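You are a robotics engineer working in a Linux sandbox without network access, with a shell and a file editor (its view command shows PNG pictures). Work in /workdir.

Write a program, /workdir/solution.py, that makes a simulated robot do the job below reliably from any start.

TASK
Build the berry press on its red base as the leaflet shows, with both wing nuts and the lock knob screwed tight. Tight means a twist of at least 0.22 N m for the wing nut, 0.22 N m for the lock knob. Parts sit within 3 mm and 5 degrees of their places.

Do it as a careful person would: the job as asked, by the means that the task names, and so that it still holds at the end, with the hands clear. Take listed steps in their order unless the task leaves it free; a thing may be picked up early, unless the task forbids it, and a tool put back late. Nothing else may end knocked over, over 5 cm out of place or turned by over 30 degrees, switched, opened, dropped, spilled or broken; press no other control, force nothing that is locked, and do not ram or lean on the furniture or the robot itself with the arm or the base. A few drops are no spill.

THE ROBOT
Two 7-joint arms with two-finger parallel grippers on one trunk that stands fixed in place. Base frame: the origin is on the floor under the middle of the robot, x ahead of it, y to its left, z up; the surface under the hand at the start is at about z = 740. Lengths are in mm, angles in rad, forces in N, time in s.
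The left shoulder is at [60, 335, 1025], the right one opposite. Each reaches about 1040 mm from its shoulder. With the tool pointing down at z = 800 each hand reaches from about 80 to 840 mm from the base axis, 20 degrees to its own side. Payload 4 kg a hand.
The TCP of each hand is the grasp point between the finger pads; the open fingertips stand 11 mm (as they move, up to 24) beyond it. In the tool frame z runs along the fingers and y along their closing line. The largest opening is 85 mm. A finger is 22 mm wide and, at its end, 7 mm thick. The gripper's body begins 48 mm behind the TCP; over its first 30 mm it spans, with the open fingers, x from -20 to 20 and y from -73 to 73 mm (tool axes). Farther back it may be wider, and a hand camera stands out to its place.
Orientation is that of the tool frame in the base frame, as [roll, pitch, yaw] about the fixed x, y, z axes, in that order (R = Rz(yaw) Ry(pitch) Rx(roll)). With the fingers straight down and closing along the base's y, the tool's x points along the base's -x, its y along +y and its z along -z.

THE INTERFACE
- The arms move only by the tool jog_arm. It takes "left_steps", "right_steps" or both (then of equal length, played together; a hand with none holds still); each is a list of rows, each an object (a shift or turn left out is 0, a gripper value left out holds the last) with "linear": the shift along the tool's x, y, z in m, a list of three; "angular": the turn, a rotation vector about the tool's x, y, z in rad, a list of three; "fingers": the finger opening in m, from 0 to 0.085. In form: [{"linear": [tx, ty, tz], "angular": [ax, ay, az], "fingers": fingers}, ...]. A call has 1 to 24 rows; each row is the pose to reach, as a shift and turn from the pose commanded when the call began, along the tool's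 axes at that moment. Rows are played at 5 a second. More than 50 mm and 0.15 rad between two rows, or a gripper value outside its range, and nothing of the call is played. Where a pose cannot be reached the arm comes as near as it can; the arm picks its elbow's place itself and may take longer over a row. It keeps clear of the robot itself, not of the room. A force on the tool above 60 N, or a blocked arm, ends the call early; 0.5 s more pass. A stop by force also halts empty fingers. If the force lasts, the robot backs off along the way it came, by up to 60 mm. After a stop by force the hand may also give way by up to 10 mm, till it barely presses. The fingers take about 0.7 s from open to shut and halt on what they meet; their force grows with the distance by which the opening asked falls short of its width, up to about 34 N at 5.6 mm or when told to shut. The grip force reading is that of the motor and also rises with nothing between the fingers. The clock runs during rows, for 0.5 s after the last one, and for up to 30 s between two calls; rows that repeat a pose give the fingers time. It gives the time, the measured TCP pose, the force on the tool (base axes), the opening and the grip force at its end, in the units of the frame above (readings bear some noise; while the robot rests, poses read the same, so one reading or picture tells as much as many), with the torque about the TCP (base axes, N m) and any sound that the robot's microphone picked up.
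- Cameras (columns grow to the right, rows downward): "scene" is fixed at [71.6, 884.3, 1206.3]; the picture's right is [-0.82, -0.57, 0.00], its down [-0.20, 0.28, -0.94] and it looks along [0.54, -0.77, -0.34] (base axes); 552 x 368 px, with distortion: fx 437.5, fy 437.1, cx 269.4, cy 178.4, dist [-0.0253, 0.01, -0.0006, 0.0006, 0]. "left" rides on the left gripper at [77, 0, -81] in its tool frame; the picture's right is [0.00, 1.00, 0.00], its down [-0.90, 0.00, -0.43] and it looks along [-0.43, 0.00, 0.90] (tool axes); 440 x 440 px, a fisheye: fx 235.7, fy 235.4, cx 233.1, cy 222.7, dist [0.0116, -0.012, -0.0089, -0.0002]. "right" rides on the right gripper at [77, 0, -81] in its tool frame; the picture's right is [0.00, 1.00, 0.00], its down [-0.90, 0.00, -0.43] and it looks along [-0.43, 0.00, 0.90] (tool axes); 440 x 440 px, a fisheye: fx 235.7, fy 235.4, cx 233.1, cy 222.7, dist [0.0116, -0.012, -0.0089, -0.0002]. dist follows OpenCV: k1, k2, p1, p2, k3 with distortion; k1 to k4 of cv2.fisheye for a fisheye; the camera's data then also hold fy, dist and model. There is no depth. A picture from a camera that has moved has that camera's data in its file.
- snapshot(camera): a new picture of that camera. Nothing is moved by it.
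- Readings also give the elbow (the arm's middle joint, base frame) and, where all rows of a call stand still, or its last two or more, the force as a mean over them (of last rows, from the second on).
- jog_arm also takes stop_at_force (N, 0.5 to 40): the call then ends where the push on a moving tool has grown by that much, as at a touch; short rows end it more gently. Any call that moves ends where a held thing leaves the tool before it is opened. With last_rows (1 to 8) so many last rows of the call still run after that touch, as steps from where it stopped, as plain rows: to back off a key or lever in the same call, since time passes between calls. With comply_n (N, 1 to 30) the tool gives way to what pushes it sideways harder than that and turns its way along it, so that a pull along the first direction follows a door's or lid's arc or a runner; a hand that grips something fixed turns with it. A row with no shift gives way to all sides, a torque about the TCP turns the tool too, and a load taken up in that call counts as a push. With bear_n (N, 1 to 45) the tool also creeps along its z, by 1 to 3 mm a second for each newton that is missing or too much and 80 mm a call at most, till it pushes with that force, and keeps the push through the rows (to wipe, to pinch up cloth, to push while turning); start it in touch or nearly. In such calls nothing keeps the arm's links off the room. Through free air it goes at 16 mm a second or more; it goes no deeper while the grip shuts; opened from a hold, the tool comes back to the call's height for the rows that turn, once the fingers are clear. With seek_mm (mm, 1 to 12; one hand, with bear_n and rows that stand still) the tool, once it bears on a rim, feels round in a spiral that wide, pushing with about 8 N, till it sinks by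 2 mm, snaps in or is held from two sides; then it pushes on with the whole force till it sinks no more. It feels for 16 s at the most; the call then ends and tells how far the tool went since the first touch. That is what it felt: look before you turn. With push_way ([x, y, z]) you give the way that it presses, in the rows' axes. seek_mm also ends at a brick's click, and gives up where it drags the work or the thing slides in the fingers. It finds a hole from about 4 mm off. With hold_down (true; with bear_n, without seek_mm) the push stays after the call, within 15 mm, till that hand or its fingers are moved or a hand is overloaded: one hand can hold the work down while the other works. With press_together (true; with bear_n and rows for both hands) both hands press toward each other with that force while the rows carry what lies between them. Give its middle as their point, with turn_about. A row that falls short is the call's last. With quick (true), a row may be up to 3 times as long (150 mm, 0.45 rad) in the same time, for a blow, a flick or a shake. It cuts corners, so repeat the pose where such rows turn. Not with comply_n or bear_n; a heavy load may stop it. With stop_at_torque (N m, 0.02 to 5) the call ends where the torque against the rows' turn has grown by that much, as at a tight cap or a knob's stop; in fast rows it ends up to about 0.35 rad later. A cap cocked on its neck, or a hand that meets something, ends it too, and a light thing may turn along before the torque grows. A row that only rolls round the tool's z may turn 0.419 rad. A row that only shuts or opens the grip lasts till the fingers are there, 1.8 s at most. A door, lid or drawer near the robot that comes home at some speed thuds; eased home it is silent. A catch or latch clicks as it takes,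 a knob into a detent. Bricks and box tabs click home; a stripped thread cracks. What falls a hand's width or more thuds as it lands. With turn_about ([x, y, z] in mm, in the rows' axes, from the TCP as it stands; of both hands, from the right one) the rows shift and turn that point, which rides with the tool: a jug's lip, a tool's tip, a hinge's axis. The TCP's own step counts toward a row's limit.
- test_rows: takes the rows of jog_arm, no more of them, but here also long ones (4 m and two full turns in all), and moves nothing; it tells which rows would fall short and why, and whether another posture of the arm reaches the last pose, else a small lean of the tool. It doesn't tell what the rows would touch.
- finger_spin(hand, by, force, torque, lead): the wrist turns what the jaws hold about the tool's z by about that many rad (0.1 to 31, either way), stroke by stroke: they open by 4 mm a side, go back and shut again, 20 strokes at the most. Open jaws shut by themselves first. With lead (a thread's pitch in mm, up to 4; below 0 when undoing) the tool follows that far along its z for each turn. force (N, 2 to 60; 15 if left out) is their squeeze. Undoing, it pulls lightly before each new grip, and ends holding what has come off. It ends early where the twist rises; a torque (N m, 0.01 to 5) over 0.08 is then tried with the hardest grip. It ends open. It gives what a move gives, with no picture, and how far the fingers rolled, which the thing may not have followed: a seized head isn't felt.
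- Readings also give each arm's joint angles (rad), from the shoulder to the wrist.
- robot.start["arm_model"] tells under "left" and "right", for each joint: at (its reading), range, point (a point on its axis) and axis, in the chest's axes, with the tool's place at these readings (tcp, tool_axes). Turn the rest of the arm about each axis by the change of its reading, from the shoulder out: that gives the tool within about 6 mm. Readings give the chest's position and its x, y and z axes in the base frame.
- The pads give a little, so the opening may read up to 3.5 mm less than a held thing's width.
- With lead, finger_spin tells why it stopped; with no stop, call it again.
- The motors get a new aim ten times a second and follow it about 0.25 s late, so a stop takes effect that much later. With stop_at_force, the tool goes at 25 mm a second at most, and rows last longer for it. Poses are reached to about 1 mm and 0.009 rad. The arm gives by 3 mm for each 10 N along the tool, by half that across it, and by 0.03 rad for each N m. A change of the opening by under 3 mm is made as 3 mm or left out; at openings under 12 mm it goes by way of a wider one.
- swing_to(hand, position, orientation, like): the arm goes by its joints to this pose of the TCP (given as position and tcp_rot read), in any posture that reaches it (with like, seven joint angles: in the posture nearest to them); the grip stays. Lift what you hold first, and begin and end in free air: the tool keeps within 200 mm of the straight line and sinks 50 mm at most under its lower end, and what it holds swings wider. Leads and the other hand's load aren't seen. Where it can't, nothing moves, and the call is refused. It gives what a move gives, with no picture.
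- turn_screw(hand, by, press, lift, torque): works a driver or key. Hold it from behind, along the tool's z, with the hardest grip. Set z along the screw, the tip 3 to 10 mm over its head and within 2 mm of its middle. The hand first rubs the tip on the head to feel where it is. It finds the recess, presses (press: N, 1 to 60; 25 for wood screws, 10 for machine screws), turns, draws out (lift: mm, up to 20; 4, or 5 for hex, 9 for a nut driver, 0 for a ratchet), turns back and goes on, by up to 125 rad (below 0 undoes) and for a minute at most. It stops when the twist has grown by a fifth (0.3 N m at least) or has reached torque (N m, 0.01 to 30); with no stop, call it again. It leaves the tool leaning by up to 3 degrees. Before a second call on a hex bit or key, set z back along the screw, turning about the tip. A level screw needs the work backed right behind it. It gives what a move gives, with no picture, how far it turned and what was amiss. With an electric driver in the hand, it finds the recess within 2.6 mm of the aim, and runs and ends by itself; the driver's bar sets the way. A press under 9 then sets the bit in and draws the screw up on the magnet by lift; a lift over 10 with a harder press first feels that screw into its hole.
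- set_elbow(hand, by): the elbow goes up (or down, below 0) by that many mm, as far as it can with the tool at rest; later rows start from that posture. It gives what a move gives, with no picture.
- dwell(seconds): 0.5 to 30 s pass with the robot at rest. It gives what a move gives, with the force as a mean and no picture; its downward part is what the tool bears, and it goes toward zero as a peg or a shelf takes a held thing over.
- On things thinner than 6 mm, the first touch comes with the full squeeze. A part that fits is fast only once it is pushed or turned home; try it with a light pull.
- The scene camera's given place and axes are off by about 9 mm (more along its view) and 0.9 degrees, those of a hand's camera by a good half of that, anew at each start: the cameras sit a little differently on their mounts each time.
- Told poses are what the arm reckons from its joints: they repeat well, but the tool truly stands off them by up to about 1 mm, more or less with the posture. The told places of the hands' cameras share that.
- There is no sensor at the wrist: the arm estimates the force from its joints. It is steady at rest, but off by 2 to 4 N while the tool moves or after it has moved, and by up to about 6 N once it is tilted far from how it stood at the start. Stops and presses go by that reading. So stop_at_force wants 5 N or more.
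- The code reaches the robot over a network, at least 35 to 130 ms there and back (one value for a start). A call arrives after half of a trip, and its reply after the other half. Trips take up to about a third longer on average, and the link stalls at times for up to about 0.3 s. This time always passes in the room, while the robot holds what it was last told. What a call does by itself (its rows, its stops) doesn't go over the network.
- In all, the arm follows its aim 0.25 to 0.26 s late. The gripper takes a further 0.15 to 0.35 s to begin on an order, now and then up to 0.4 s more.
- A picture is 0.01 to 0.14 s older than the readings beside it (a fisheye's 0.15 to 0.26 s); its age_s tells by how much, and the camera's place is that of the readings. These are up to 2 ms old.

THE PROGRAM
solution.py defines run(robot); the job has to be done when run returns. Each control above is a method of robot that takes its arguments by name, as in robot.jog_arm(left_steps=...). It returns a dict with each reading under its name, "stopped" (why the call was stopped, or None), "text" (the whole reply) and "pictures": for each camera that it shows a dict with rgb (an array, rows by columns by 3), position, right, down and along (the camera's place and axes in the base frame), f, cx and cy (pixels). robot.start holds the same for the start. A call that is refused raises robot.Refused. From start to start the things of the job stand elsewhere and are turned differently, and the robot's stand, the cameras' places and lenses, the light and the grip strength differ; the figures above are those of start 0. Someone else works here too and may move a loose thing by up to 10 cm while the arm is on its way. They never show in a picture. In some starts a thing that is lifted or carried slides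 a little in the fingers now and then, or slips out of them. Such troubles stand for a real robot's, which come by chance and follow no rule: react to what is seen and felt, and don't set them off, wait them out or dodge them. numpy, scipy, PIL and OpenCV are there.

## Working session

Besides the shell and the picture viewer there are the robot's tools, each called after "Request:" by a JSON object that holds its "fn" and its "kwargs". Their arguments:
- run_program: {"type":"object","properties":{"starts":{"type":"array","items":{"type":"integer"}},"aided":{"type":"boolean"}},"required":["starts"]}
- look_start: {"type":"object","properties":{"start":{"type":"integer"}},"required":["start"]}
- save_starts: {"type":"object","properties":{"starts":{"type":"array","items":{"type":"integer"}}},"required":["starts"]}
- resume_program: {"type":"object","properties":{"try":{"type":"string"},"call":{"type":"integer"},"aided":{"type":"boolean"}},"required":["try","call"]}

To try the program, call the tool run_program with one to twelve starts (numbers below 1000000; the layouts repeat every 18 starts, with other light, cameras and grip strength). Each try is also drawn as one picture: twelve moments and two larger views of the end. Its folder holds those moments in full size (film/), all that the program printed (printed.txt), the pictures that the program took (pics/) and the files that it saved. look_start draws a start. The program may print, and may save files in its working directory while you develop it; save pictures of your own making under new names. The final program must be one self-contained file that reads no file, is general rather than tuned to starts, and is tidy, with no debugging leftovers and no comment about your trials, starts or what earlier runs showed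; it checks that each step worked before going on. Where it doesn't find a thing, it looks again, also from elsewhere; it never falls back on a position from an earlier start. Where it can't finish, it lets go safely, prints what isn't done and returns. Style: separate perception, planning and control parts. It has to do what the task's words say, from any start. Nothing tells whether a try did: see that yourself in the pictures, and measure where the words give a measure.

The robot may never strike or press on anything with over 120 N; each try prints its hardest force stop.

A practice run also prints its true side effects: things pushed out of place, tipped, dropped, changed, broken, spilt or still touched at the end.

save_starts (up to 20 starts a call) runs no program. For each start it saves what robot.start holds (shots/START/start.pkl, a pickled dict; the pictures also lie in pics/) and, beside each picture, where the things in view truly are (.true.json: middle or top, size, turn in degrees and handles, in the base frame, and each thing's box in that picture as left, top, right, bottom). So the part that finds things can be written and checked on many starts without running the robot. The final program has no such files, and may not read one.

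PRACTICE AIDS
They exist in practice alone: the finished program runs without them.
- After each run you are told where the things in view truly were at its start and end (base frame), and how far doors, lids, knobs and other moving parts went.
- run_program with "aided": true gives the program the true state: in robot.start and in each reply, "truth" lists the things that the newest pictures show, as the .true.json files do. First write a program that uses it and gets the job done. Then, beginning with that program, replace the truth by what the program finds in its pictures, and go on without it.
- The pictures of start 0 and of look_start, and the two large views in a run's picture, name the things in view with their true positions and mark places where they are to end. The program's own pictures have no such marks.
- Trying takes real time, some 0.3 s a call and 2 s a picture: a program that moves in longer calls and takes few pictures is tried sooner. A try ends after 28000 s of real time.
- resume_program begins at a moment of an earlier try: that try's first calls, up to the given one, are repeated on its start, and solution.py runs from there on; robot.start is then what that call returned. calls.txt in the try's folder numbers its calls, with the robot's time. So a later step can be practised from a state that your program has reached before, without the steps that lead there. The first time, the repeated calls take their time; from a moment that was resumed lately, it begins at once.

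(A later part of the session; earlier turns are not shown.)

```bash
cd /workdir; ls; ls dev; wc -l src/*; sed -n 55,80p dev/dry.py; cat dev/x3.py; cat dev/wrap.py
```

```text
dev
pics
runs
shots
solution.py
src
start0
view
all.sh
ba.pkl
ba.py
ba2.py
base.py
build.py
cache_mount0.pkl
cache_mount1.pkl
cache_mount10.pkl
cache_mount11.pkl
cache_mount12.pkl
cache_mount14.pkl
cache_mount15.pkl
cache_mount16.pkl
cache_mount17.pkl
cache_mount2.pkl
cache_mount3.pkl
cache_mount5.pkl
cache_mount6.pkl
cache_mount7.pkl
cache_mount8.pkl
cache_mount9.pkl
cache_world0.pkl
cache_world1.pkl
cache_world10.pkl
cache_world11.pkl
cache_world12.pkl
cache_world14.pkl
cache_world15.pkl
cache_world16.pkl
cache_world17.pkl
cache_world2.pkl
cache_world3.pkl
cache_world5.pkl
cache_world6.pkl
cache_world7.pkl
cache_world8.pkl
cache_world9.pkl
cal0.py
calib.py
cam.py
cl.sh
collect.py
data.py
dry.py
ed.py
elbow.py
exp1.py
exp2.py
exp_common.py
grip.pkl
gripfit.py
lg.sh
lk.py
ls.py
m2.py
m3.py
m_base.py
m_rest.py
meas.py
multi.py
plan.py
sheet.py
sol.py
src_v1
t1.py
t10.py
t11.py
t2.py
t20.py
t21.py
t22.py
t23.py
t3.py
t30.py
t31.py
t32.py
t33.py
t34.py
t35.py
t36.py
t37.py
t4.py
t40.py
t41.py
t42.py
t43.py
t44.py
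t45.py
t5.py
t6.py
t7.py
t8.py
t9.py
tablefind.py
v1.py
v2.py
v3.py
v4.py
v5.py
wrap.py
x1.py
x2.py
x3.py
   240 src/a_geometry.py
   185 src/b_models.py
   619 src/c_perception.py
   703 src/d_planning.py
   256 src/e_control.py
   484 src/f_job.py
  2487 total
def tilt(T): return round(np.degrees(np.arccos(np.clip(-T[2,2],-1,1))))
of=Job.fetch
def fetch(s,p):
    p.arm.robot.hold=p.width;  s.log.append(f'{p.thing.kind.name[-5:]}:{p.arm.side[0]}{tilt(p.tool)}/w{p.width:.0f}/c{p.cost:.1f}'+(f'/slide{norm(p.slide):.0f}' if p.slide.any() else '')); of(s,p)
Job.fetch=fetch
orl=Job.release
def rel(s,arm):
    s.log[-1]+=f'>{tilt(arm.pose)}'+('T' if arm.carried.pose[2,3]<775 or arm.load.kind is STAVE and norm((arm.carried.pose-s.the(BASE).pose)[:2,3])>70 else ''); return orl(s,arm)
Job.release=rel
def once(f):
    def g(*a):
        sol.MOST_TURNS=.7; f(*a); return 6
    return staticmethod(g)
Job.fork_down=once(Job.fork_down); Job.roll_down=once(Job.roll_down)
def go(n):
    t0=time.process_time(); R=Fake(start(n)); J=Job(R); J.log=J.room.log=[]; CUR[0]=J; table,W=world(n)
    J.room.floor=TABLE_Z+235; shots=J.lookout.tour([(*x,365) for x in J.lookout.STATIONS]); J.room.floor=TABLE_Z; ts=R.t
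    J.room.table.pose=table; J.room.things=W; V=survey(n)[1]
    for t in W: t.views=nearest_views(V,t.middle); settle(t,J.room.without(t))
    try:
        for kind in PARTS:
            for _ in range(sum(t.kind is kind for t in W)): J.fit(kind)
    except Stuck as e: J.log.append('STUCK '+str(e))
    J.withdraw()
    print(n,'shots',len(shots),f'survey {ts:.0f}s total {R.t:.0f}s cpu {time.process_time()-t0:.0f} swings',R.swings,'short',R.short,' '.join(J.log),flush=True)
if __name__=='__main__':


# dev: drop things on purpose (starts >= 2000) to test the recovery
import random as _random
_rnd = _random.Random(START); _play = Arm.play; _follow = Crew.follow
class _S: armed = False; count = {}
def _new_follow(s, arm, *a, **k):
    kind = arm.load and arm.load.kind
    _S.armed = bool(2000 <= START < 3000 and kind and not _S.count.get(kind) and _rnd.random() < (0.08 if kind is STAVE else 0.55))
    try: return _follow(s, arm, *a, **k)
    finally: _S.armed = False
def _new_play(s, path, fingers=None, **o):
    if not _S.armed or len(path) < 8: return _play(s, path, fingers, **o)
    _S.armed = False; _S.count[s.load.kind] = 1
    base = D.job.the(BASE).pose[:3, 3]
    ok = [k for k in range(2, min(len(path) - 3, 11)) if norm((carry(path[k + 2] @ s.load.held, s.load.kind.middle) - base)[:2]) > 110 + s.load.kind.radius]
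    if not ok: return _play(s, path, fingers, **o)
    k = _rnd.choice(ok); _play(s, path[:k]); log(f'DROP {s.load.kind.name} at {s.carried.middle}')
    _play(s, path[k:k + 1], s.load.opening + 6); s.rest(0.5); s.grip(0); s.stopped = 'dropped'
    return False
Crew.follow, Arm.play = _new_follow, _new_play


# ---------------- dev wrapper (never in the final program) ----------------
import os, pickle, time, traceback, warnings, glob
warnings.simplefilter('ignore')
np.set_printoptions(suppress=True, precision=1, linewidth=250)
START = int(os.getcwd().split('start')[1].split('_')[0]) if 'start' in os.getcwd() else -1
KINDS = {k.name: k for k in [*STOCK, LEAFLET, TABLE]}
NAMES = {'base':'base','stave':'stave','hoop':'hoop','sleeve':'sleeve','plunger':'plunger','crossbar':'crossbar','nut':'wing nut','handle':'handle','knob':'lock knob','rack':'rack','rest':'rest'}
class D: n = 0; t = 0; truth = []; job = None; looks = []; depth = 0; resume = None; all_truth = {}; t0 = time.process_time()
def log(*a):
    with open('log.txt', 'a') as f: print(f'[{D.n} {D.t:.0f}s]', *a, file=f)
def tilt(T): return round(np.degrees(np.arccos(np.clip(-T[2, 2], -1, 1))))
def vs(thing):
    c = [t for t in D.truth if NAMES.get(t['name'].split()[-1]) == thing.kind.name]
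    if not c: return 'no truth'
    t = min(c, key=lambda t: norm(t['centre'] - thing.middle))
    yaw = np.degrees(np.arctan2(thing.pose[1, 0], thing.pose[0, 0]))
    return f"est-true {thing.middle - t['centre']} tilt {np.degrees(np.arccos(np.clip(thing.pose[2,2],-1,1))):.0f}/{t['tilt']} yaw {yaw:.0f}/{t['yaw']:.0f}"
class Proxy:
    def __init__(s, robot): s.r = robot; s.Refused = robot.Refused; s.start = robot.start
    def __getattr__(s, name):
        def call(**kw):
            reply = getattr(s.r, name)(**kw)
            D.n += 1; D.t = reply.get('time_s', D.t); D.reply = reply
            if reply.get('truth'): D.truth = reply['truth']
            side = kw.get('hand') or ('left' if 'left_steps' in kw else 'right' if 'right_steps' in kw else None)
            with open('calls.log', 'a') as f:
                opts = {k: (np.round(v, 2).tolist() if not isinstance(v, (str, bool)) else v) for k, v in kw.items() if 'steps' not in k and k not in ('like', 'orientation')}
                more = ''
                if side:
                    g = lambda k: np.array(reply[f'{side}_{k}'])
                    more = f"{side[0]} {len(kw.get(side + '_steps', []))} p{g('position')} F{g('contact_force')} M{g('moment').tolist()} w{g('gripper_width')}/{g('grasp_force')} q7 {g('joint angles')[6]}"
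                print(D.n, f'{D.t:.1f}', name, opts or '', more, (reply.get('stopped') or '')[:110], file=f)
            return reply
        return call
def things_state(things): return [(t.kind.name, t.pose.copy(), t.support, t.colour, t.shown) for t in things]
def save_state(job, name):
    st = dict(call=D.n, start={k: v for k, v in job.arms[0].robot.start.items() if k != 'truth'}, table=job.room.table.pose, things=things_state(job.room.things),
              fitted=[job.room.things.index(t) for t in job.fitted if t in job.room.things], tight=[job.room.things.index(t) for t in job.tight], views=[t.views[:3] if t not in job.fitted else [] for t in job.room.things],
              arms=[(a.mount, a.gain, a.parked, None, a.load and (a.load.kind.name, a.load.held, a.load.width, a.load.opening)) for a in job.arms])
    st['views'] = [[v.__dict__ for v in vs_] for vs_ in st['views']]
    pickle.dump(st, open(f'state_{D.n}.pkl', 'wb')); log('STATE', name, f'cpu {time.process_time() - D.t0:.0f}')
def load_state(robot, st):
    now = robot.start; robot.start = st['start']; job = Job(robot); D.n = st['call']
    job.room.table.pose = st['table']
    for (n, T, su, co, sh), views in zip(st['things'], st['views']):
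        t = Thing(KINDS[n], T); t.support, t.colour, t.shown = su, co, sh; job.room.things.append(t)
        for d in views: v = View.__new__(View); v.__dict__.update(d); t.views.append(v)
    job.fitted.extend(job.room.things[k] for k in st['fitted']); job.tight.extend(job.room.things[k] for k in st['tight'])
    for a, (m, g, p, aim, load) in zip(job.arms, st['arms']):
        a.mount, a.gain, a.parked = m, g, p
        a.load = load and Load(KINDS[load[0]], *load[1:]); a.rest()
    return job
def after(cls, name, say):
    old = getattr(cls, name)
    def new(*a, **k):
        r = old(*a, **k); m = say(r, *a, **k)
        if m: log(m)
        return r
    setattr(cls, name, new)
def before(cls, name, say):
    old = getattr(cls, name)
    def new(*a, **k):
        m = say(*a, **k)
        if m: log(m)
        return old(*a, **k)
    setattr(cls, name, new)
def keep_look(view, arm):
    arm.rest()
    d = {k: v for k, v in view.__dict__.items()}
    d['rgb'] = cv2.imencode('.png', view.rgb)[1]
    pickle.dump(dict(call=D.n, view=d, side=arm.side, tool=arm.pose, things=things_state(D.job.room.things), truth=D.truth,
                     load=arm.load and (arm.load.kind.name, arm.load.held, arm.load.width)), open('looks.pkl', 'ab'))
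after(Arm, 'look', keep_look)
before(Mishap, '__init__', lambda s, m: 'MISHAP ' + m)
before(Job, 'fetch', lambda s, p: f'FETCH {p.thing.kind.name} at {p.thing.middle} {p.arm.side} tilt {tilt(p.tool)} w {p.width} cost {p.cost:.1f} direct {getattr(p, "direct", None)} slide {p.slide}')
after(Job, 'confirm', lambda r, s, arm, t: f' confirm moved {norm(carry(r, t.middle) - t.middle):.1f} turn {np.degrees(norm(turn_between(np.eye(4), r))):.1f} {vs(t)}')
_fih = fit_in_hand
def fit_in_hand(kind, T, tool, *a, **k):
    t = _fih(kind, T, tool, *a, **k)
    log(f' in hand support {t.support:.2f} shown {t.shown:.2f} moved {(t.middle - carry(T, kind.middle)) @ tool[:3, :3]} turn {np.degrees(turn_between(T, t.pose)) @ tool[:3, :3]} {vs(t)}'); return t
_fst = fit_standing
def fit_standing(kind, T, *a):
    t = _fst(kind, T, *a); log(f' press support {t.support:.2f} shown {t.shown:.2f} moved {t.middle - carry(T, kind.middle)} {vs(t)}'); return t
_fot = fit_on_thread
def fit_on_thread(kind, T, *a):
    t = _fot(kind, T, *a); log(f' on thread score {t.score:.2f} shown {t.shown:.2f} moved {t.middle - carry(T, kind.middle)} {vs(t)}'); return t
_wr = Job.wrench
def _wrench(arm, o):
    n = D.n; r = _wr(arm, o); log(f' WRENCH {r} calls {D.n - n} {vs([t for t in D.job.fitted if t.kind is NUT][-1])}'); return r
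Job.wrench = staticmethod(_wrench)
before(Job, 'find_on_thread', lambda s, arm, t, top, doubt: f' turns {s.turns[t]:.1f}' + ' DOUBT' * int(doubt))
def _cap(s, *a, **k):
    if D.t > 3600: raise Stuck('dev time cap')
before(Job, 'advance', _cap)
before(Room, 'way_to_the_open', lambda s, arm, w: f'TO THE OPEN {arm.side} {arm.posture}')
after(Room, 'hemmed_in', lambda r, s, t, b: r and f'HEMMED {t.kind.name} {t.middle}')
before(Job, 'release', lambda s, arm, *a: f' release at {arm.carried.middle} tool tilt {tilt(arm.pose)} F {arm.force}')
before(Job, 'set_down', lambda s, arm, *a: 'SET DOWN')
before(Lookout, 'search_near', lambda s, spot, *a: f'SEARCH NEAR {spot}')
before(Lookout, 'search_everywhere', lambda s, kind: f'SEARCH EVERYWHERE {kind.name}')
after(Lookout, 'search', lambda r, s, *a: f' missing { {k.name: n for k, n in s.missing.items()} }')
_fos = fit_on_seat
def fit_on_seat(kind, T, views, others):
    t = _fos(kind, T, views, others); log(f' on seat support {t.support:.2f} shown {t.shown:.2f} views {len(views)} misfit {misfit(kind, t.pose, T):.2f} moved {t.middle - carry(T, kind.middle)} {vs(t)}'); return t
before(Job, 'shove', lambda s, p: f'SHOVE {p.thing.kind.name} at {p.thing.middle} {p.arm.side} tilt {tilt(p.tool)} slide {p.slide} to {carry(p.end, p.thing.kind.middle)}')
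after(Room, 'best_twist', lambda p, *a: f'TWIST {p and (p.arm.side, tilt(p.tool), p.posture)}')
after(Arm, 'seek', lambda r, s, radius: f' SEEK {radius} {(s.stopped or "")[30:60]}')
after(Job, 'fit', lambda r, s, kind: save_state(s, kind.name))
after(Lookout, 'first_survey', lambda r, s: save_state(D.job, 'survey'))
def plan(job): job.build()
def summary():
    L = open('log.txt').read().splitlines()
    print(' | '.join((l.split('] ', 1)[1].replace('MISHAP ', '').replace('the ', '').strip()[:34] if 'left the tool' not in l else 'SLIP') for l in L if 'MISHAP' in l or ' turns' in l or 'DROP' in l)[:500], f'| {D.t:.0f}s')
def run(robot):
    cv2.setNumThreads(1)
    robot = Proxy(robot)
    try:
        if D.resume:
            job = D.job = load_state(robot, pickle.load(open(D.resume, 'rb')))
            Lookout.first_survey = lambda s: None
        else:
            job = D.job = Job(robot)
        plan(job)
        job.withdraw()
    except Stuck as e:
        log('STUCK', e); print('STUCK', e); job.withdraw()
    except Exception:
        log(traceback.format_exc()); print('CRASH', traceback.format_exc()[-300:])
    log(f'END cpu {time.process_time() - D.t0:.0f}'); summary()
```

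```bash
cd /workdir; cat src/f_job.py
```

```text
# ======================================================================================
# Control: taking parts up, putting them in, and screwing them tight
# ======================================================================================

NUT_TWIST, KNOB_TWIST = 0.35, 0.24
LEAST_TURNS, MOST_TURNS = 4.5, 10


class Stuck(Exception):
    """The job cannot go on."""


class Fitter:
    """The hands' skills. Each checks its outcome and raises Mishap where that is not as it should be."""

    def __init__(self, robot):
        self.crew = Crew(robot)
        self.room, self.arms = self.crew.room, self.crew.arms
        self.lookout = Lookout(self.crew)
        self.fitted = self.lookout.fixed
        self.tight, self.turns, self.lost_at = [], collections.Counter(), None

    def the(self, kind):
        return next((thing for thing in self.room.things if thing.kind is kind), None)

    def free_seats(self, kind):
        """The free seats for a kind of part, and a cost that has the far ones filled first."""
        seats = seats_of(kind, self.the(SEATS[kind].on))
        taken = [thing.pose[:3, 3] for thing in self.fitted if thing.kind is kind]
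        seats = np.array([seat for seat in seats if all(norm(seat[:2, 3] - at[:2]) > 20 for at in taken)])
        return seats, (norm(seats[:, :2, 3]).max() - norm(seats[:, :2, 3])) / 200

    def lose(self, thing):
        self.room.things = self.room.without(thing)
        self.lost_at = thing.middle

    def confirm(self, arm, thing):
        """Fit a thing anew from where the hand is; tells how it has to be moved to match."""
        fresh = refit(thing, [arm.look()], self.room.without(thing))
        if fresh.score < 0.28:
            self.lose(thing)
            self.lookout.doubted.append(thing)
            raise Mishap(f'the {thing.kind.name} is not where it was')
        change = fresh.pose @ inverse(thing.pose)
        thing.pose, thing.views = fresh.pose, fresh.views
        return change

    def approach(self, way, closed):
        """Bring the fingers round or behind a thing, as it is seen from close by."""
        arm, thing = way.arm, way.thing
        end = shifted(way.tool, way.slide)
        self.crew.travel(arm, backed(way.tool, STAND_OFF), way.posture, [way.tool, end, shifted(end, LIFT * Z)], way.opening)
        self.room.failures.append(way.tool)
        change = self.confirm(arm, thing)
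        self.room.failures.pop()
        tool = shifted(way.tool, carry(change, thing.middle) - thing.middle) if thing.kind.round or not closed else change @ way.tool
        if self.room.hand_gap(np.array([tool, tool]), [way.width, way.opening], [thing]).min() < -0.5:
            raise Mishap(f'the {thing.kind.name} needs another grasp')
        arm.go(backed(tool, 45))
        arm.go(backed(tool, 6), stop_at_force=12) and arm.go(tool, 3, stop_at_force=12)
        self.lose(thing)
        if norm((arm.pose - tool)[:3, 3]) > 3:
            self.room.failures.append(way.tool)
            raise Mishap(f'something is in the way at the {thing.kind.name}')
        return tool

    def shove(self, way):
        """Push a thing along the table, and find it again."""
        arm = way.arm
        self.approach(way, False)
        self.room.shoved_from.append(way.thing.middle)
        arm.go(shifted(arm.pose, way.slide), 10, stop_at_force=14)
        arm.go(shifted(arm.pose, 6 * Z - 6 * unit(way.slide)), 8)
        self.room.failures.append(way.tool)
        self.lost_at = carry(way.end, way.thing.kind.middle)
        self.recover()

    def fetch(self, pick):
        """Take a thing up and see how it lies in the hand."""
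        arm, thing = pick.arm, pick.thing
        level = laid_level(thing)[1] < 0.5
        tool, sink = self.approach(pick, True), Z * 0
        if thing.kind is NUT and abs(thing.pose[2, 0]) > 0.2:  # one of its wings lies on the table
            sink = Z * (TABLE_Z - 0.7 - carry(tool, lattice([-11, 11], [0], [fingertip(pick.width)]))[:, 2].min())
            arm.go(shifted(tool, sink))
        arm.grip(0)
        if abs(arm.width - pick.width) > 3.5:
            self.room.failures.append(pick.tool)
            arm.grip(pick.opening)
            raise Mishap(f'the grasp of the {thing.kind.name} failed')
        arm.load = Load(thing.kind, inverse(shifted(pick.tool, sink)) @ pick.body, pick.width, pick.opening)
        free = shifted(arm.pose, pick.slide + 3 * Z)
        path = stepped([arm.pose, shifted(arm.pose, 3 * Z), free, shifted(free, 12 * Z)], 5, TURN)
        if not (arm.play(path, stop_at_force=25) and arm.go(shifted(free, LIFT * Z), 25)):
            arm.rest(1)
            if arm.holds:
                self.room.failures.append(pick.tool)
                arm.grip(pick.opening)
                arm.load = None
            raise Mishap(f'the {thing.kind.name} did not come up')
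        self.check_load(arm, arm.look(), 1.2 if level else 2.5)
        self.lost_at = None

    def check_load(self, arm, view, doubt=0.4):
        """Measure how the held thing lies in the hand."""
        load = arm.load
        if not arm.holds:
            raise Mishap(f'the {load.kind.name} has slipped out')
        pinch = carry(arm.pose, Z * (fingertip(load.width) - 7))
        thing = fit_in_hand(load.kind, arm.carried.pose, arm.pose, pinch, view, self.room.things, doubt)
        if thing.support > 0.3:
            load.held = inverse(arm.pose) @ thing.pose

    def release(self, arm):
        """Let go, and draw the hand back; gives the thing as it was left."""
        thing, opening = arm.carried, arm.load.opening
        arm.load = None
        arm.grip(opening)
        self.room.things.append(thing)
        arm.go(backed(arm.pose, 24), 8, stop_at_force=15)
        arm.go(backed(arm.pose, STAND_OFF - 24))
        return thing

    def set_down(self, arm):
        """Put the held thing on a free spot of the table."""
        load = arm.load
        for drop in (0, 5, 15):
            places, costs, rise = self.room.spots(load.kind, self.the(BASE).middle, drop)
            ways = self.room.ways(load.kind, places, costs, load.grasp, rise, [arm])
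            if ways:
                break
        else:
            raise Mishap(f'there is no place for the {load.kind.name}')
        way = ways[0]
        self.crew.travel(arm, shifted(way.tool, 25 * Z), way.posture, [way.tool, backed(way.tool, STAND_OFF)])
        self.check_load(arm, arm.look())
        tool = way.body @ inverse(load.held)
        arm.go(shifted(tool, 8 * Z), 15, stop_at_force=9) and arm.go(shifted(tool, -0.3 * Z), 1.5, stop_at_force=6)
        thing = self.release(arm)
        thing.pose = laid_level(Thing(thing.kind, way.body))[0]
        self.confirm(arm, thing)
        return thing

    def measure_press(self, arm, view, kind):
        """Fit anew the part of the press that this kind of part goes on; gives its pose as this arm now has it."""
        carrier = self.the(SEATS[kind].on)
        others = self.room.without(carrier, kind is NUT and self.the(CROSSBAR)) + ([arm.carried] if arm.load else [])
        fresh = fit_standing(FRAME if kind is NUT else carrier.kind, carrier.pose, [view], others)
        if fresh.support < 0.35 and not self.fitted:
            self.set_down(arm)
            self.lose(carrier)
            raise Mishap('the base is not where it was')
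        if fresh.support < 0.3:
            return carrier.pose
        level = aimed(np.r_[fresh.pose[:2, 3], carrier.pose[2, 3]], Z, fresh.pose[:3, 0])
        change = level @ inverse(carrier.pose)
        for thing in [self.the(BASE), *self.fitted]:
            thing.pose = change @ thing.pose
        return fresh.pose

    def deliver(self, arm):
        """Bring the held part to a seat and put it in; tells whether there was a way to."""
        load, kind = arm.load, arm.load.kind
        seat, carrier = SEATS[kind], self.the(SEATS[kind].on)
        places, costs, rise = seat.places(*self.free_seats(kind))
        ways = self.room.ways(kind, places, costs, load.grasp, rise, [arm])
        if not ways:
            return False
        way = ways[0]
        release = way.body[2, 3] - carrier.pose[2, 3] - seat.height
        home = inverse(carrier.pose) @ shifted(way.body, -Z * release)
        hover = shifted(way.tool, Z * (seat.clear - release))
        self.crew.travel(arm, hover, way.posture, [way.tool, backed(way.tool, STAND_OFF)])
        if seat.clear > seat.entry + HOVER:
            self.check_load(arm, arm.look())
            arm.go(shifted(carrier.pose @ home, Z * (seat.entry + HOVER)) @ inverse(load.held), stop_at_force=9)
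        if not any(self.insert(arm, home, release, radius) for radius in (4, 6, 8)):
            self.room.failures.append(way.tool)
            raise Mishap(f'the {kind.name} does not go in')
        thing = self.release(arm)
        thing.pose = carrier.pose @ home
        self.check_seated(arm, thing)
        self.fitted.append(thing)
        return True

    def insert(self, arm, home, release, radius):
        """One try at lowering the load into its seat, feeling round so far; it is lifted out again if that fails."""
        load, seat = arm.load, SEATS[arm.load.kind]
        view = arm.look()
        self.check_load(arm, view)
        goal = self.measure_press(arm, view, load.kind) @ home

        def tool_at(height):
            return shifted(goal, Z * height) @ inverse(load.held)

        def height():
            return (arm.carried.pose - goal)[2, 3]

        arm.go(tool_at(seat.entry + 7), 8)
        if arm.go(tool_at(max(seat.entry - 6, release)), 2, stop_at_force=10) and height() > release + 1:
            arm.go(tool_at(release), 4, stop_at_force=10)
        if height() > release + 1.5 and arm.holds:
            arm.seek(radius)
        self.check_load(arm, arm.look())
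        foot = carry(arm.carried.pose, load.kind.corners)
        foot = foot[foot[:, 2] < foot[:, 2].min() + 3.5].mean(0)
        if height() < release + 2 and (load.kind is not STAVE or norm((foot - goal[:3, 3])[:2]) < 6):
            return True
        arm.go(shifted(arm.pose, Z * (seat.entry + HOVER - height())), 10)
        return False

    def check_seated(self, arm, thing):
        """See that a part sits where it should, from more sides if the first look leaves a doubt."""
        views, others = [arm.look()], self.room.without(thing)
        for more in (2, 0):
            fresh = fit_on_seat(thing.kind, thing.pose, views, others)
            if fresh.support > 0.42 and misfit(thing.kind, fresh.pose, thing.pose) < 1:
                return fresh
            views += self.lookout.around(thing.middle, 230, more, [thing])
        if fresh.support > 0.42:
            thing.pose, thing.views = fresh.pose, views
        else:
            self.lose(thing)
        raise Mishap(f'the {thing.kind.name} is not seated')

    def find_on_thread(self, arm, thing, top, doubt):
        """See how far a nut or knob is down from where it was put on. In doubt, it is lost if it does not show there."""
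        views, others = [arm.look()], self.room.without(thing)
        for more in (2 * doubt, 0):
            fresh = fit_on_thread(thing.kind, top, TWISTS[thing.kind].sink, views, others)
            if fresh.score > 0.45 and norm((fresh.pose - top)[:2, 3]) < 6:
                thing.pose = aimed(np.r_[top[:2, 3], fresh.pose[2, 3]], Z, fresh.pose[:3, 0])
                return (top - thing.pose)[2, 3]
            views += self.lookout.around(thing.middle, 200, more, [thing])
        if doubt:
            self.fitted.remove(thing)
            self.lose(thing)
            raise Mishap(f'the {thing.kind.name} is not on its stud')
        return 0

    def screw(self, thing):
        """Screw a nut or knob down its stud till it is tight, and see that it is down."""
        kind, twist, seat = thing.kind, TWISTS[thing.kind], SEATS[thing.kind]
        carrier = self.the(seat.on)
        top = inverse(carrier.pose) @ min(seats_of(kind, carrier), key=lambda T: norm((T - thing.pose)[:3, 3]))
        centre = top[:3, 3] + Z * (twist.centre - twist.sink)
        way = self.room.best_twist(thing, carry(carrier.pose, centre), twist)
        if way is None:
            self.room.failures.clear()
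            raise Mishap(f'the {kind.name} is out of reach')
        arm, place = way.arm, inverse(carrier.pose) @ way.tool
        onward = twist.rehearsal(way.tool, carry(carrier.pose, centre))[:-1]
        self.crew.travel(arm, backed(way.tool, 45), way.posture, onward, twist.opening)
        view = arm.look()
        there = self.measure_press(arm, view, kind)
        if twist.fork:
            wings = fit_on_thread(kind, there @ top, twist.sink, [view], self.room.without(thing)).pose[:3, 0]
            strokes = self.fork_strokes(arm, there @ place, wings, twist)
        else:
            strokes = self.grip_strokes(arm, there @ place, carry(there, centre), twist)
        tight = False
        for turns, tight in strokes:
            self.turns[thing] += turns
            if tight:
                break
        arm.go(backed(arm.pose, 45 + (arm.pose - there @ place)[:3, 3] @ arm.pose[:3, 2]), 15)
        doubt = not tight or self.turns[thing] < LEAST_TURNS
        down = self.find_on_thread(arm, thing, carrier.pose @ top, doubt)
        if not tight or doubt and down < twist.sink / 2:
            self.room.failures.append(way.tool)
            raise Mishap(f'the {kind.name} is not screwed home')
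        self.tight.append(thing)

    def fork_strokes(self, arm, tool, wings, twist):
        """Run a wing nut down with the open fingers as a fork; yields each stroke's turns, and whether the nut is tight."""
        window, play = twist.window, 0.72

        def angle():
            return turn_between(tool, arm.pose) @ tool[:3, 2]

        wings = np.arctan2(wings @ tool[:3, 1], wings @ tool[:3, 0])
        for _ in range(2 * MOST_TURNS):
            start = (wings + window + 0.05) % np.pi - window - 0.05
            down = tool @ pose(turn=Z * start)
            arm.roll(start - angle())
            arm.go(backed(down, 36), fingers=twist.opening)
            if not arm.go(down, 10, stop_at_force=12):
                return
            for _ in range(4):
                if angle() > window - 0.04 or arm.roll(window - angle(), 0.17, stop_at_torque=0.36):
                    break
                arm.go(tool @ pose(turn=Z * (angle() - 0.45)), fingers=twist.opening)
                if self.wrench(arm, twist.opening):
                    yield (angle() - start) / (2 * np.pi), True
                arm.go(tool @ pose(turn=Z * angle()), fingers=twist.opening)
            wings = angle() - play
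            arm.go(tool @ pose(turn=Z * (angle() - 0.3)))
            arm.go(backed(arm.pose, 36))
            yield max(wings - start, 0) / (2 * np.pi), False

    @staticmethod
    def wrench(arm, opening):
        """Pinch a wing nut's hub and turn against its wings in small steps; tells whether it is tight.
        Its twist is the torque that goes when the fingers open."""
        arm.grip(0)
        moment, width = arm.moment[2], arm.width
        for _ in range(12):
            arm.jog([pose(turn=Z * 0.07)] * 2)
            if arm.moment[2] - moment > 1.7 * NUT_TWIST or arm.width > width + 2.5:
                break
        loaded = arm.moment[2]
        arm.grip(opening + 9)
        return loaded - arm.moment[2] > NUT_TWIST

    @staticmethod
    def grip_strokes(arm, tool, centre, twist):
        """Turn the knob down till the pads slip on it; yields each stroke's turns, and whether the knob is tight.
        Its twist is the torque that goes when the fingers open."""
        stroke = [twist.turned(tool, centre, angle) for angle in np.linspace(-twist.window, twist.window, 16)]
        felt, at = [], arm.go(tool, 10, stop_at_force=12) and arm.play(stroke[7::-1])
        for _ in np.arange(0, MOST_TURNS, twist.window / np.pi) if at else ():
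            arm.grip(0)
            gripped = abs(arm.width - grasps_of(KNOB).widths[0]) < 3.5 and arm.play(stroke[1:], stop_at_torque=1.2)
            loaded = arm.moment[2]
            arm.grip(twist.opening)
            felt = felt[-2:] + [loaded - arm.moment[2]]
            yield gripped * twist.window / np.pi, len(felt) == 3 and min(felt) > 0.6 * KNOB_TWIST and np.mean(felt) > KNOB_TWIST
            if not (gripped and arm.play(stepped([arm.pose, *stroke[-2::-1]], STEP, TURN))):
                return

    def recover(self):
        """Bring the hands into free air after a mishap, and look for what was lost."""
        for arm in self.arms:
            if arm.load:
                arm.rest(1)
            if arm.load and not arm.holds:
                self.lost_at, arm.load = arm.carried.middle, None
            if not arm.parked and not arm.load and self.lost_at is not None and arm.pose[2, 3] < TABLE_Z + 150:
                arm.go(backed(arm.pose, 20), 8, stop_at_force=20) and arm.go(backed(arm.pose, 45))
        if self.lost_at is not None and not any(arm.load for arm in self.arms):
            spot, self.lost_at = self.lost_at, None
            self.lookout.search_near(spot)


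# ======================================================================================
# The job
# ======================================================================================

MOVES_PER_PART, SEARCH_ROUNDS = 24, 3


class Job(Fitter):
    """Builds the press part by part, in the leaflet's order."""

    def __init__(self, robot):
        super().__init__(robot)
        self.handy = []

    def wanting(self, kind):
        """How many parts of a kind are not yet in place, or not yet tight."""
        return STOCK[kind] - sum(thing.kind is kind for thing in (self.tight if kind in TWISTS else self.fitted))

    def loose(self, *kinds):
        """The loose parts of some kinds, the most urgent first."""
        return sorted((thing for thing in self.room.without(*self.fitted) if thing.kind in kinds), key=self.urgency, reverse=True)

    def urgency(self, thing):
        """Parts near the base and parts on top of others are best taken first."""
        top = carry(thing.pose, thing.kind.corners)[:, 2].max() - TABLE_Z
        return 4 * ramp(norm((thing.middle - self.the(BASE).pose[:3, 3])[:2]), 230, 140) + ramp(top, 14, 60)

    def choose(self, kind):
        """The best pick of a part of this kind: straight to a seat if that can be done, else to a free spot."""
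        seats, costs = self.free_seats(kind)
        targets = [SEATS[kind].places(seats, costs), self.room.spots(kind, self.the(BASE).middle)]
        best = None
        for thing in self.loose(kind):
            bonus = self.urgency(thing)
            for direct, places in zip((True, False), targets):
                if best is None or best.cost + bonus > (3 if direct else 4.5):
                    pick = self.room.best_pick(thing, *places)
                    if pick:
                        pick.direct = direct
                        pick.cost += -bonus if direct else 1.5 + 4 * (max((thing.pose @ twin)[2, 2] for twin in kind.twins) > 0.95) - min(places[1]) - bonus
                        best = pick if best is None or pick.cost < best.cost else best
        return best

    def clear_ground(self):
        """Move a part that the growing press would hem in; tells whether there was one to move."""
        hemmed = []
        for thing in self.loose(*PARTS):
            if thing not in self.handy:
                (hemmed if self.room.hemmed_in(thing, self.the(BASE)) else self.handy).append(thing)
        for thing in hemmed:
            pick = self.room.best_pick(thing, *self.room.spots(thing.kind, self.the(BASE).middle))
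            if pick:
                self.fetch(pick)
                self.handy.append(self.set_down(pick.arm))
                return True
        return self.shove_one(hemmed)

    def shove_one(self, things):
        """Push one of the things to a better place; tells whether that could be done."""
        shove = next(filter(None, map(self.room.best_shove, things)), None)
        if shove:
            self.shove(shove)
        return bool(shove)

    def search(self, kind):
        for _ in range(SEARCH_ROUNDS):
            wanted = self.lookout.missing[kind]
            self.lookout.search_everywhere(kind)
            if self.lookout.missing.get(kind, 0) < wanted or self.loose(kind):
                return
        raise Stuck(f'a {kind.name} is nowhere to be seen')

    def take(self, kind):
        """Take up a part of this kind; where none can be taken, push one, or look for them anew."""
        pick = self.choose(kind)
        if pick and pick.cost < 2 * HOPELESS:
            self.fetch(pick)
            if not pick.direct:
                self.set_down(pick.arm)
        elif not self.shove_one(self.loose(kind)):
            self.room.failures.clear()
            if kind in self.lookout.missing:
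                self.search(kind)
            for thing in self.loose(kind)[:1]:
                self.lookout.search_near(thing.middle)

    def advance(self, kind, clearing):
        """Make one move toward having a part of this kind in place."""
        arm = next((arm for arm in self.arms if arm.load), None)
        slack = [thing for thing in self.fitted if thing.kind in TWISTS and thing not in self.tight]
        if self.the(BASE) is None:
            self.search(BASE)
        elif arm:
            if arm.load.kind is not kind or not self.deliver(arm):
                self.set_down(arm)
        elif slack:
            self.screw(slack[0])
        elif not (clearing and self.clear_ground()):
            self.take(kind)

    def fit(self, kind):
        """Put one more part of a kind in its place."""
        wanting = self.wanting(kind)
        for move in range(MOVES_PER_PART):
            try:
                self.advance(kind, clearing=len(self.fitted) < 2 and move < 8)
            except Mishap:
                self.recover()
            if self.wanting(kind) < wanting:
                return
        raise Stuck(f'a {kind.name} could not be fitted')

    def build(self):
        self.lookout.first_survey()
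        for kind in PARTS:
            while self.wanting(kind):
                self.fit(kind)

    def withdraw(self):
        """Put down what is still held, and bring the hands clear."""
        for arm in self.arms:
            for _ in range(4):
                try:
                    if arm.load:
                        self.set_down(arm)
                    self.crew.park(arm)
                except Mishap:
                    self.recover()


def run(robot):
    cv2.setNumThreads(1)
    job = Job(robot)
    try:
        job.build()
    except Stuck as reason:
        print(f'Stopped: {reason}. Not done:', ', '.join(f'{job.wanting(kind)} x {kind.name}' for kind in PARTS if job.wanting(kind)))
    job.withdraw()
```

```bash
cd /workdir; sed -n 1,54p dev/dry.py; sed -n 80,100p dev/dry.py; cat dev/all.sh; cat dev/build.py
```

```text
from data import *
import sol,os
from sol import *
cv2.setNumThreads(1); import warnings; warnings.simplefilter('ignore')
VERB=os.environ.get('V')
class Fake:
    class Refused(Exception): pass
    def __init__(s,st):
        s.start=st; s.ch={k:Chain(st,k) for k in SIDES}; s.q={k:s.ch[k].told.copy() for k in SIDES}; s.T={k:s.ch[k].forward(s.q[k][None])[0][0] for k in SIDES}; s.w={k:85 for k in SIDES}; s.t=0; s.hold=0; s.swings=0; s.short=0
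    def reply(s):
        r={'stopped':None}
        for k in SIDES:
            r[k+'_position']=s.T[k][:3,3]; r[k+'_tcp_rot']=Rotation.from_matrix(s.T[k][:3,:3]).as_euler('xyz'); r[k+'_joint angles']=s.q[k]; r[k+'_gripper_width']=s.w[k]; r[k+'_contact_force']=r[k+'_moment']=[0,0,0]
        return r
    def jog_arm(s,left_steps=None,right_steps=None,**kw):
        k='left' if left_steps else 'right'; rows=left_steps or right_steps
        P=[s.T[k]]+[s.T[k]@pose(np.array(r['linear'])*1000,r['angular']) for r in rows]
        for a,b in zip(P,P[1:]): assert norm((a-b)[:3,3])<50 and norm(turn_between(a,b))<.42
        Q=s.ch[k].track(s.q[k],np.array(P))
        if Q is None: s.short+=1; print('   SHORT',P[-1][:3,3],s.q[k])
        else: s.q[k]=Q[-1]; s.T[k]=P[-1]
        if 'fingers' in rows[-1]: s.w[k]=rows[-1]['fingers']*1000 or s.hold
        s.t+=.6+sum(max(.2,norm((a-b)[:3,3])/25*('stop_at_force' in kw)) for a,b in zip(P,P[1:])); return s.reply()
    def swing_to(s,hand,position,orientation,like):
        T=pose(position,Rotation.from_euler('xyz',orientation).as_matrix()); c=s.ch[hand]; q=np.array(like)
        for _ in range(8):
            F,p,a=(x[0] for x in c.forward(q[None])); J=np.hstack([np.cross(a,F[:3,3]-p)/1000,a]).T; q=q+J.T@np.linalg.solve(J@J.T+1e-4*np.eye(6),np.r_[(T-F)[:3,3]/1000,turn_between(F,T)])
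        s.t+=1+abs(q-s.q[hand]).max()/.35; s.q[hand]=q; s.T[hand]=T; s.swings+=1; return s.reply()
    def dwell(s,seconds): s.t+=seconds; return s.reply()
    def snapshot(s,camera): return {'pictures':{camera:None}}
Arm.look=lambda s:None
Job.confirm=lambda *a:np.eye(4)
Job.check_load=lambda *a:None
Job.find_on_thread=lambda *a:8
Job.measure_press=lambda s,arm,view,kind:s.the(SEATS[kind].on).pose
Job.check_seated=lambda s,arm,t:None
sol.log=lambda *a:None; sol.vs=lambda *a:''; sol.fit_on_thread=lambda k,T,*a:Thing(k,T)
class D: reply={'text':''}
sol.D=D
obt=Room.best_twist
def bt(s,thing,*a):
    w=obt(s,thing,*a); s.log.append(f'TW{w and w.arm.side[0]}{w and tilt(w.tool)}'); return w
Room.best_twist=bt
owo=Room.way_to_the_open
def wo(s,*a): s.log.append('OPEN'); return owo(s,*a)
Room.way_to_the_open=wo
osh=Job.shove
def sh(s,p):
    s.log.append(f'SHOVE{p.thing.kind.name[-4:]}{p.thing.middle[:2].round()}{p.slide[:2].round()}t{tilt(p.tool)}'); osh(s,p); t=Thing(p.thing.kind,p.end); s.room.things.append(t)
Job.shove=sh
oi=Mishap.__init__
def mi(s,m): CUR[0].log.append('!'+m[:22].replace(' ','_')); oi(s,m)
Mishap.__init__=mi; CUR=[0]
Lookout.search=Lookout.views_of=lambda *a:[]
if __name__=='__main__':
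    for n in map(int,sys.argv[1:]): go(n)
#!/bin/bash
# run a per-layout script on all surveys in two processes
export OMP_NUM_THREADS=1 OPENBLAS_NUM_THREADS=1; cd /workdir/dev; python3 build.py
python3 $1 0 1 2 3 5 6 7 8 > /tmp/a 2>&1 & python3 $1 9 10 11 12 14 15 16 17 >/tmp/b 2>&1; wait; cat /tmp/a /tmp/b
import glob,sys
src=''.join(open(f).read() for f in sorted(glob.glob('/workdir/src/[a-z]_*.py')))
open('/workdir/dev/sol.py','w').write(src)
if len(sys.argv)>1: open('/workdir/solution.py','w').write(src+''.join(open(f).read() for f in sys.argv[1:] if f!='-'))
```

```bash
cd /workdir; cat src/e_control.py
```

```text
# ======================================================================================
# Control: the arms, their travel through the room, and looking around
# ======================================================================================

class Mishap(Exception):
    """A step went wrong; it can be tried again."""


class Load:
    """A thing in a hand: its pose in the tool frame, the width that is held and the opening that frees it."""

    def __init__(self, kind, held, width, opening):
        self.kind, self.held, self.width, self.opening = kind, held, width, opening

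    @property
    def grasp(self):
        return Grasps([inverse(self.held)], [self.width], [self.opening], [0.0])


class Arm:
    """One arm: its readings, its camera, and what it holds. Moves start from the measured pose."""

    def __init__(self, robot, side):
        self.robot, self.side, self.chain = robot, side, Chain(robot.start, side)
        self.mount, self.gain = CAMERA, np.ones(3)
        self.load, self.parked = None, False
        self.read(robot.start)

    def read(self, reply):
        def reading(name):
            return np.array(reply[f'{self.side}_{name}'], float)

        self.pose = pose(reading('position'), Rotation.from_euler('xyz', reading('tcp_rot')).as_matrix())
        self.posture, self.width = reading('joint angles'), float(reading('gripper_width'))
        self.force, self.moment = reading('contact_force'), reading('moment')
        self.stopped = reply.get('stopped')

    @property
    def load_points(self):
        if not self.load:
            return np.zeros((0, 3))
        skin = self.load.kind.skin
        return carry(self.load.held, skin[::len(skin) // 200 + 1])

    @property
    def carried(self):
        return Thing(self.load.kind, self.pose @ self.load.held)

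    @property
    def holds(self):
        return bool(self.load) and self.width > 0.4 * self.load.width

    def jog(self, moves, fingers=None, **options):
        """One call of rows, given as poses in the tool frame; tells whether it ran to its end."""
        rows = [{'linear': (T[:3, 3] / 1000).tolist(), 'angular': turn_between(np.eye(4), T).tolist()} for T in moves]
        for row in rows if fingers is not None else ():
            row['fingers'] = float(min(fingers, 85)) / 1000
        try:
            self.read(self.robot.jog_arm(**{f'{self.side}_steps': rows}, **options))
        except self.robot.Refused as refusal:
            raise Mishap(f'the move was refused ({refusal})') from None
        return not self.stopped

    def play(self, path, fingers=None, **options):
        """Jog through the poses; tells whether the hand got to the last one."""
        for part in np.array_split(path, (len(path) + 23) // 24) if len(path) else ():
            if not self.jog(inverse(self.pose) @ part, fingers, **options):
                return False
            if norm((self.pose - part[-1])[:3, 3]) > 6.5:
                return False
        return True

    def go(self, goal, step=STEP, **options):
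        return self.play(stepped([self.pose, goal], step, TURN), **options)

    def roll(self, angle, step=ROLL, **options):
        """Turn the hand about its fingers' axis."""
        angles = np.linspace(0, angle, int(abs(angle) / step) + 2)[1:]
        return self.jog([pose(turn=Z * a) for a in angles], **options)

    def grip(self, width):
        for _ in range(3):
            before = self.width
            self.jog([np.eye(4)] * 2, width)
            if abs(self.width - width) < 2 or abs(self.width - before) < 1:
                break

    def seek(self, radius):
        """Press the load down and feel round for the hole that it belongs in."""
        self.jog([np.eye(4)] * 3, bear_n=8, seek_mm=radius, push_way=(-Z @ self.pose[:3, :3]).tolist())

    def swing(self, goal, posture):
        R = goal[:3, :3]
        angles = [np.arctan2(R[2, 1], R[2, 2]), np.arctan2(-R[2, 0], np.hypot(R[0, 0], R[1, 0])), np.arctan2(R[1, 0], R[0, 0])]
        try:
            self.read(self.robot.swing_to(hand=self.side, position=goal[:3, 3].tolist(), orientation=[float(a) for a in angles],
                                          like=posture.tolist()))
        except self.robot.Refused as refusal:
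            raise Mishap(f'the arm cannot swing there ({refusal})') from None
        return not self.stopped

    def rest(self, seconds=0.5):
        self.read(self.robot.dwell(seconds=seconds))

    def picture(self):
        self.rest()
        return self.robot.snapshot(camera=self.side)['pictures'][self.side]

    def view_of(self, picture, tool, width):
        view = View(picture, camera_pose(picture, tool, self.mount), [(round(width), tool)])
        view.gain = self.gain
        return view

    def look(self):
        return self.view_of(self.picture(), self.pose, self.width)


class Crew:
    """Both arms; one works while the other is parked."""

    def __init__(self, robot):
        self.arms = [Arm(robot, side) for side in SIDES]
        self.room = Room(guess_table(robot.start['pictures'].values()), self.arms)

    def travel(self, arm, goal, posture, onward=(), fingers=None):
        for other in self.arms:
            if other is not arm:
                self.park(other)
        arm.parked = False
        self.follow(arm, goal, posture, onward, fingers)

    def follow(self, arm, goal, posture, onward=(), fingers=None):
        width = round(max(arm.width, fingers or 0))
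        route = self.room.route(arm, goal, posture, onward, width)
        path = self.room.way_to_the_open(arm, width) if route is None else None
        if path is not None and arm.play(path):
            route = self.room.route(arm, goal, posture, onward, width)
        if route is None or not (arm.play(route[0], fingers) and all(arm.swing(*stop) for stop in route[1])):
            if not arm.load or route is None or arm.holds:
                self.room.failures.append(onward[0] if len(onward) else goal)
            raise Mishap('no free route' if route is None else f'halted on the way ({arm.stopped})')
        if fingers is not None and abs(arm.width - fingers) > 2:
            arm.grip(fingers)

    def park(self, arm):
        if not arm.parked:
            self.follow(arm, *self.room.homes[arm])
            arm.parked = True


class Lookout:
    """Takes the hands' cameras where they are needed and keeps the room's things up to date."""

    STATIONS = [(-190, 450), (60, 450), (60, 225), (-190, 225), (-190, 0), (60, 0),
                (60, -225), (-190, -225), (-190, -430), (60, -430)]

    def __init__(self, crew):
        self.crew, self.room, self.arms = crew, crew.room, crew.arms
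        self.fixed, self.doubted, self.rounds = [], [], 0

    @property
    def missing(self):
        present = [thing.kind for thing in self.room.things] + [arm.load.kind for arm in self.arms if arm.load]
        return {kind: count - present.count(kind) for kind, count in STOCK.items() if count > present.count(kind)}

    def visit(self, way):
        """Go to a vantage and take a picture there; nothing if that fails."""
        if way is None:
            return []
        try:
            self.crew.travel(way.arm, way.tool, way.posture, fingers=85)
        except Mishap:
            return []
        return [(way.arm, way.arm.picture(), way.arm.pose)]

    def tour(self, stations):
        """Pictures from over the stations; each arm takes those that are nearer to it."""
        eyes = carry(self.room.table.pose, stations)
        nearest = np.argmin([norm(eyes - arm.chain.shoulder) for arm in self.arms], axis=0)
        shots = []
        for k, arm in enumerate(self.arms):
            for eye in eyes[nearest == k]:
                shots += self.visit(self.room.overhead([arm], eye))
        return shots

    def views_of(self, shots):
        views = [arm.view_of(picture, tool, 85) for arm, picture, tool in shots]
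        for view in views:
            view.balance(self.room.table.pose)
        return views

    def first_survey(self):
        """Find the cameras' places on the hands, the table, and all that is on it."""
        room = self.room
        room.floor = TABLE_Z + 235
        shots = self.tour([(*station, 365) for station in self.STATIONS])
        for arm in self.arms[::-1]:
            middle = np.clip(carry(inverse(room.table.pose), arm.chain.shoulder + 450 * X)[:2], [-200, -300], [-100, 300])
            for shift in lattice([-50, 50], [0, -110, 110], [380]):
                if sum(shot[0] is arm for shot in shots) < 7:
                    shots += self.visit(room.overhead([arm], carry(room.table.pose, np.r_[middle, 0] + shift)))
            arm.mount = calibrate_mount([picture for owner, picture, _ in shots if owner is arm])
        room.floor = TABLE_Z
        room.table.fit(self.views_of(shots), [20, 20, 0.01, 1e-4, 1e-4, 0.05], widths=(8, 6, 4, 3, 2, 1))
        views = self.views_of(shots)
        for arm in self.arms:
            arm.gain = np.median([view.gain for view, shot in zip(views, shots) if shot[0] is arm], axis=0)
        room.things = [find_leaflet(views, room.table)]
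        self.search_table(views)
        self.search_hiders(set(self.missing) - {REST})
        for bar in [thing for thing in room.things if thing.kind is CROSSBAR and REST in self.missing]:
            room.things.append(Thing(REST, aimed(np.r_[bar.middle[:2], TABLE_Z], Z, bar.pose[:3, 0])))

    def search_table(self, views):
        self.search(views, self.room.table.pose @ pose([-70, 0, 0]), TABLE_HALF + [-45, 25], 3.0)

    def search(self, views, window, half, cell):
        """Check the loose things in a window against new views, then look there for what is missing."""
        room = self.room
        for thing in room.without(*self.fixed):
            if thing.kind in PARTS and (abs(carry(inverse(window), thing.middle)[:2]) < half).all():
                fresh = best_fit(thing.kind, thing.pose, views, room.without(thing))
                room.things = room.without(thing) + [fresh] * int(fresh.score > least_score(thing.kind))
        phantoms = [thing for thing in self.doubted if sum(norm(thing.middle - other.middle) < 12 for other in self.doubted) > 2]
        room.things += find_things(views, window, half, cell, self.missing, room.table, room.things + phantoms)
        for thing in room.without(*self.fixed):
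            settle(thing, room.without(thing))

    def around(self, target, distance, count, skip=()):
        """Views of a spot from several sides."""
        shots, eyes = [], []
        for _ in range(count):
            way = self.room.viewpoint(self.arms, target, distance, eyes, skip)
            eyes += [way.eye] if way else []
            shots += self.visit(way)
        return self.views_of(shots)

    def search_near(self, spot):
        spot = np.r_[spot[:2], TABLE_Z]
        views = self.around(spot, 320, 3)
        if views:
            self.search(views, pose(spot), np.array([150, 150]), 2.0)

    def search_everywhere(self, kind):
        """Look for a missing thing: all over the table, then closely round the things that may hide it."""
        self.rounds += 1
        shift = 45 * heading(2.4 * self.rounds) + 380 * Z
        self.search_table(self.views_of(self.tour([shift + [x, y, 0] for x, y in self.STATIONS])))
        self.search_hiders({kind})

    def search_hiders(self, kinds):
        for kind in (BASE, RACK, HOOP, CROSSBAR, SLEEVE, PLUNGER):
            for hider in [thing for thing in self.room.without(*self.fixed) if thing.kind is kind and kinds & set(self.missing)]:
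                self.search_near(hider.middle)
```

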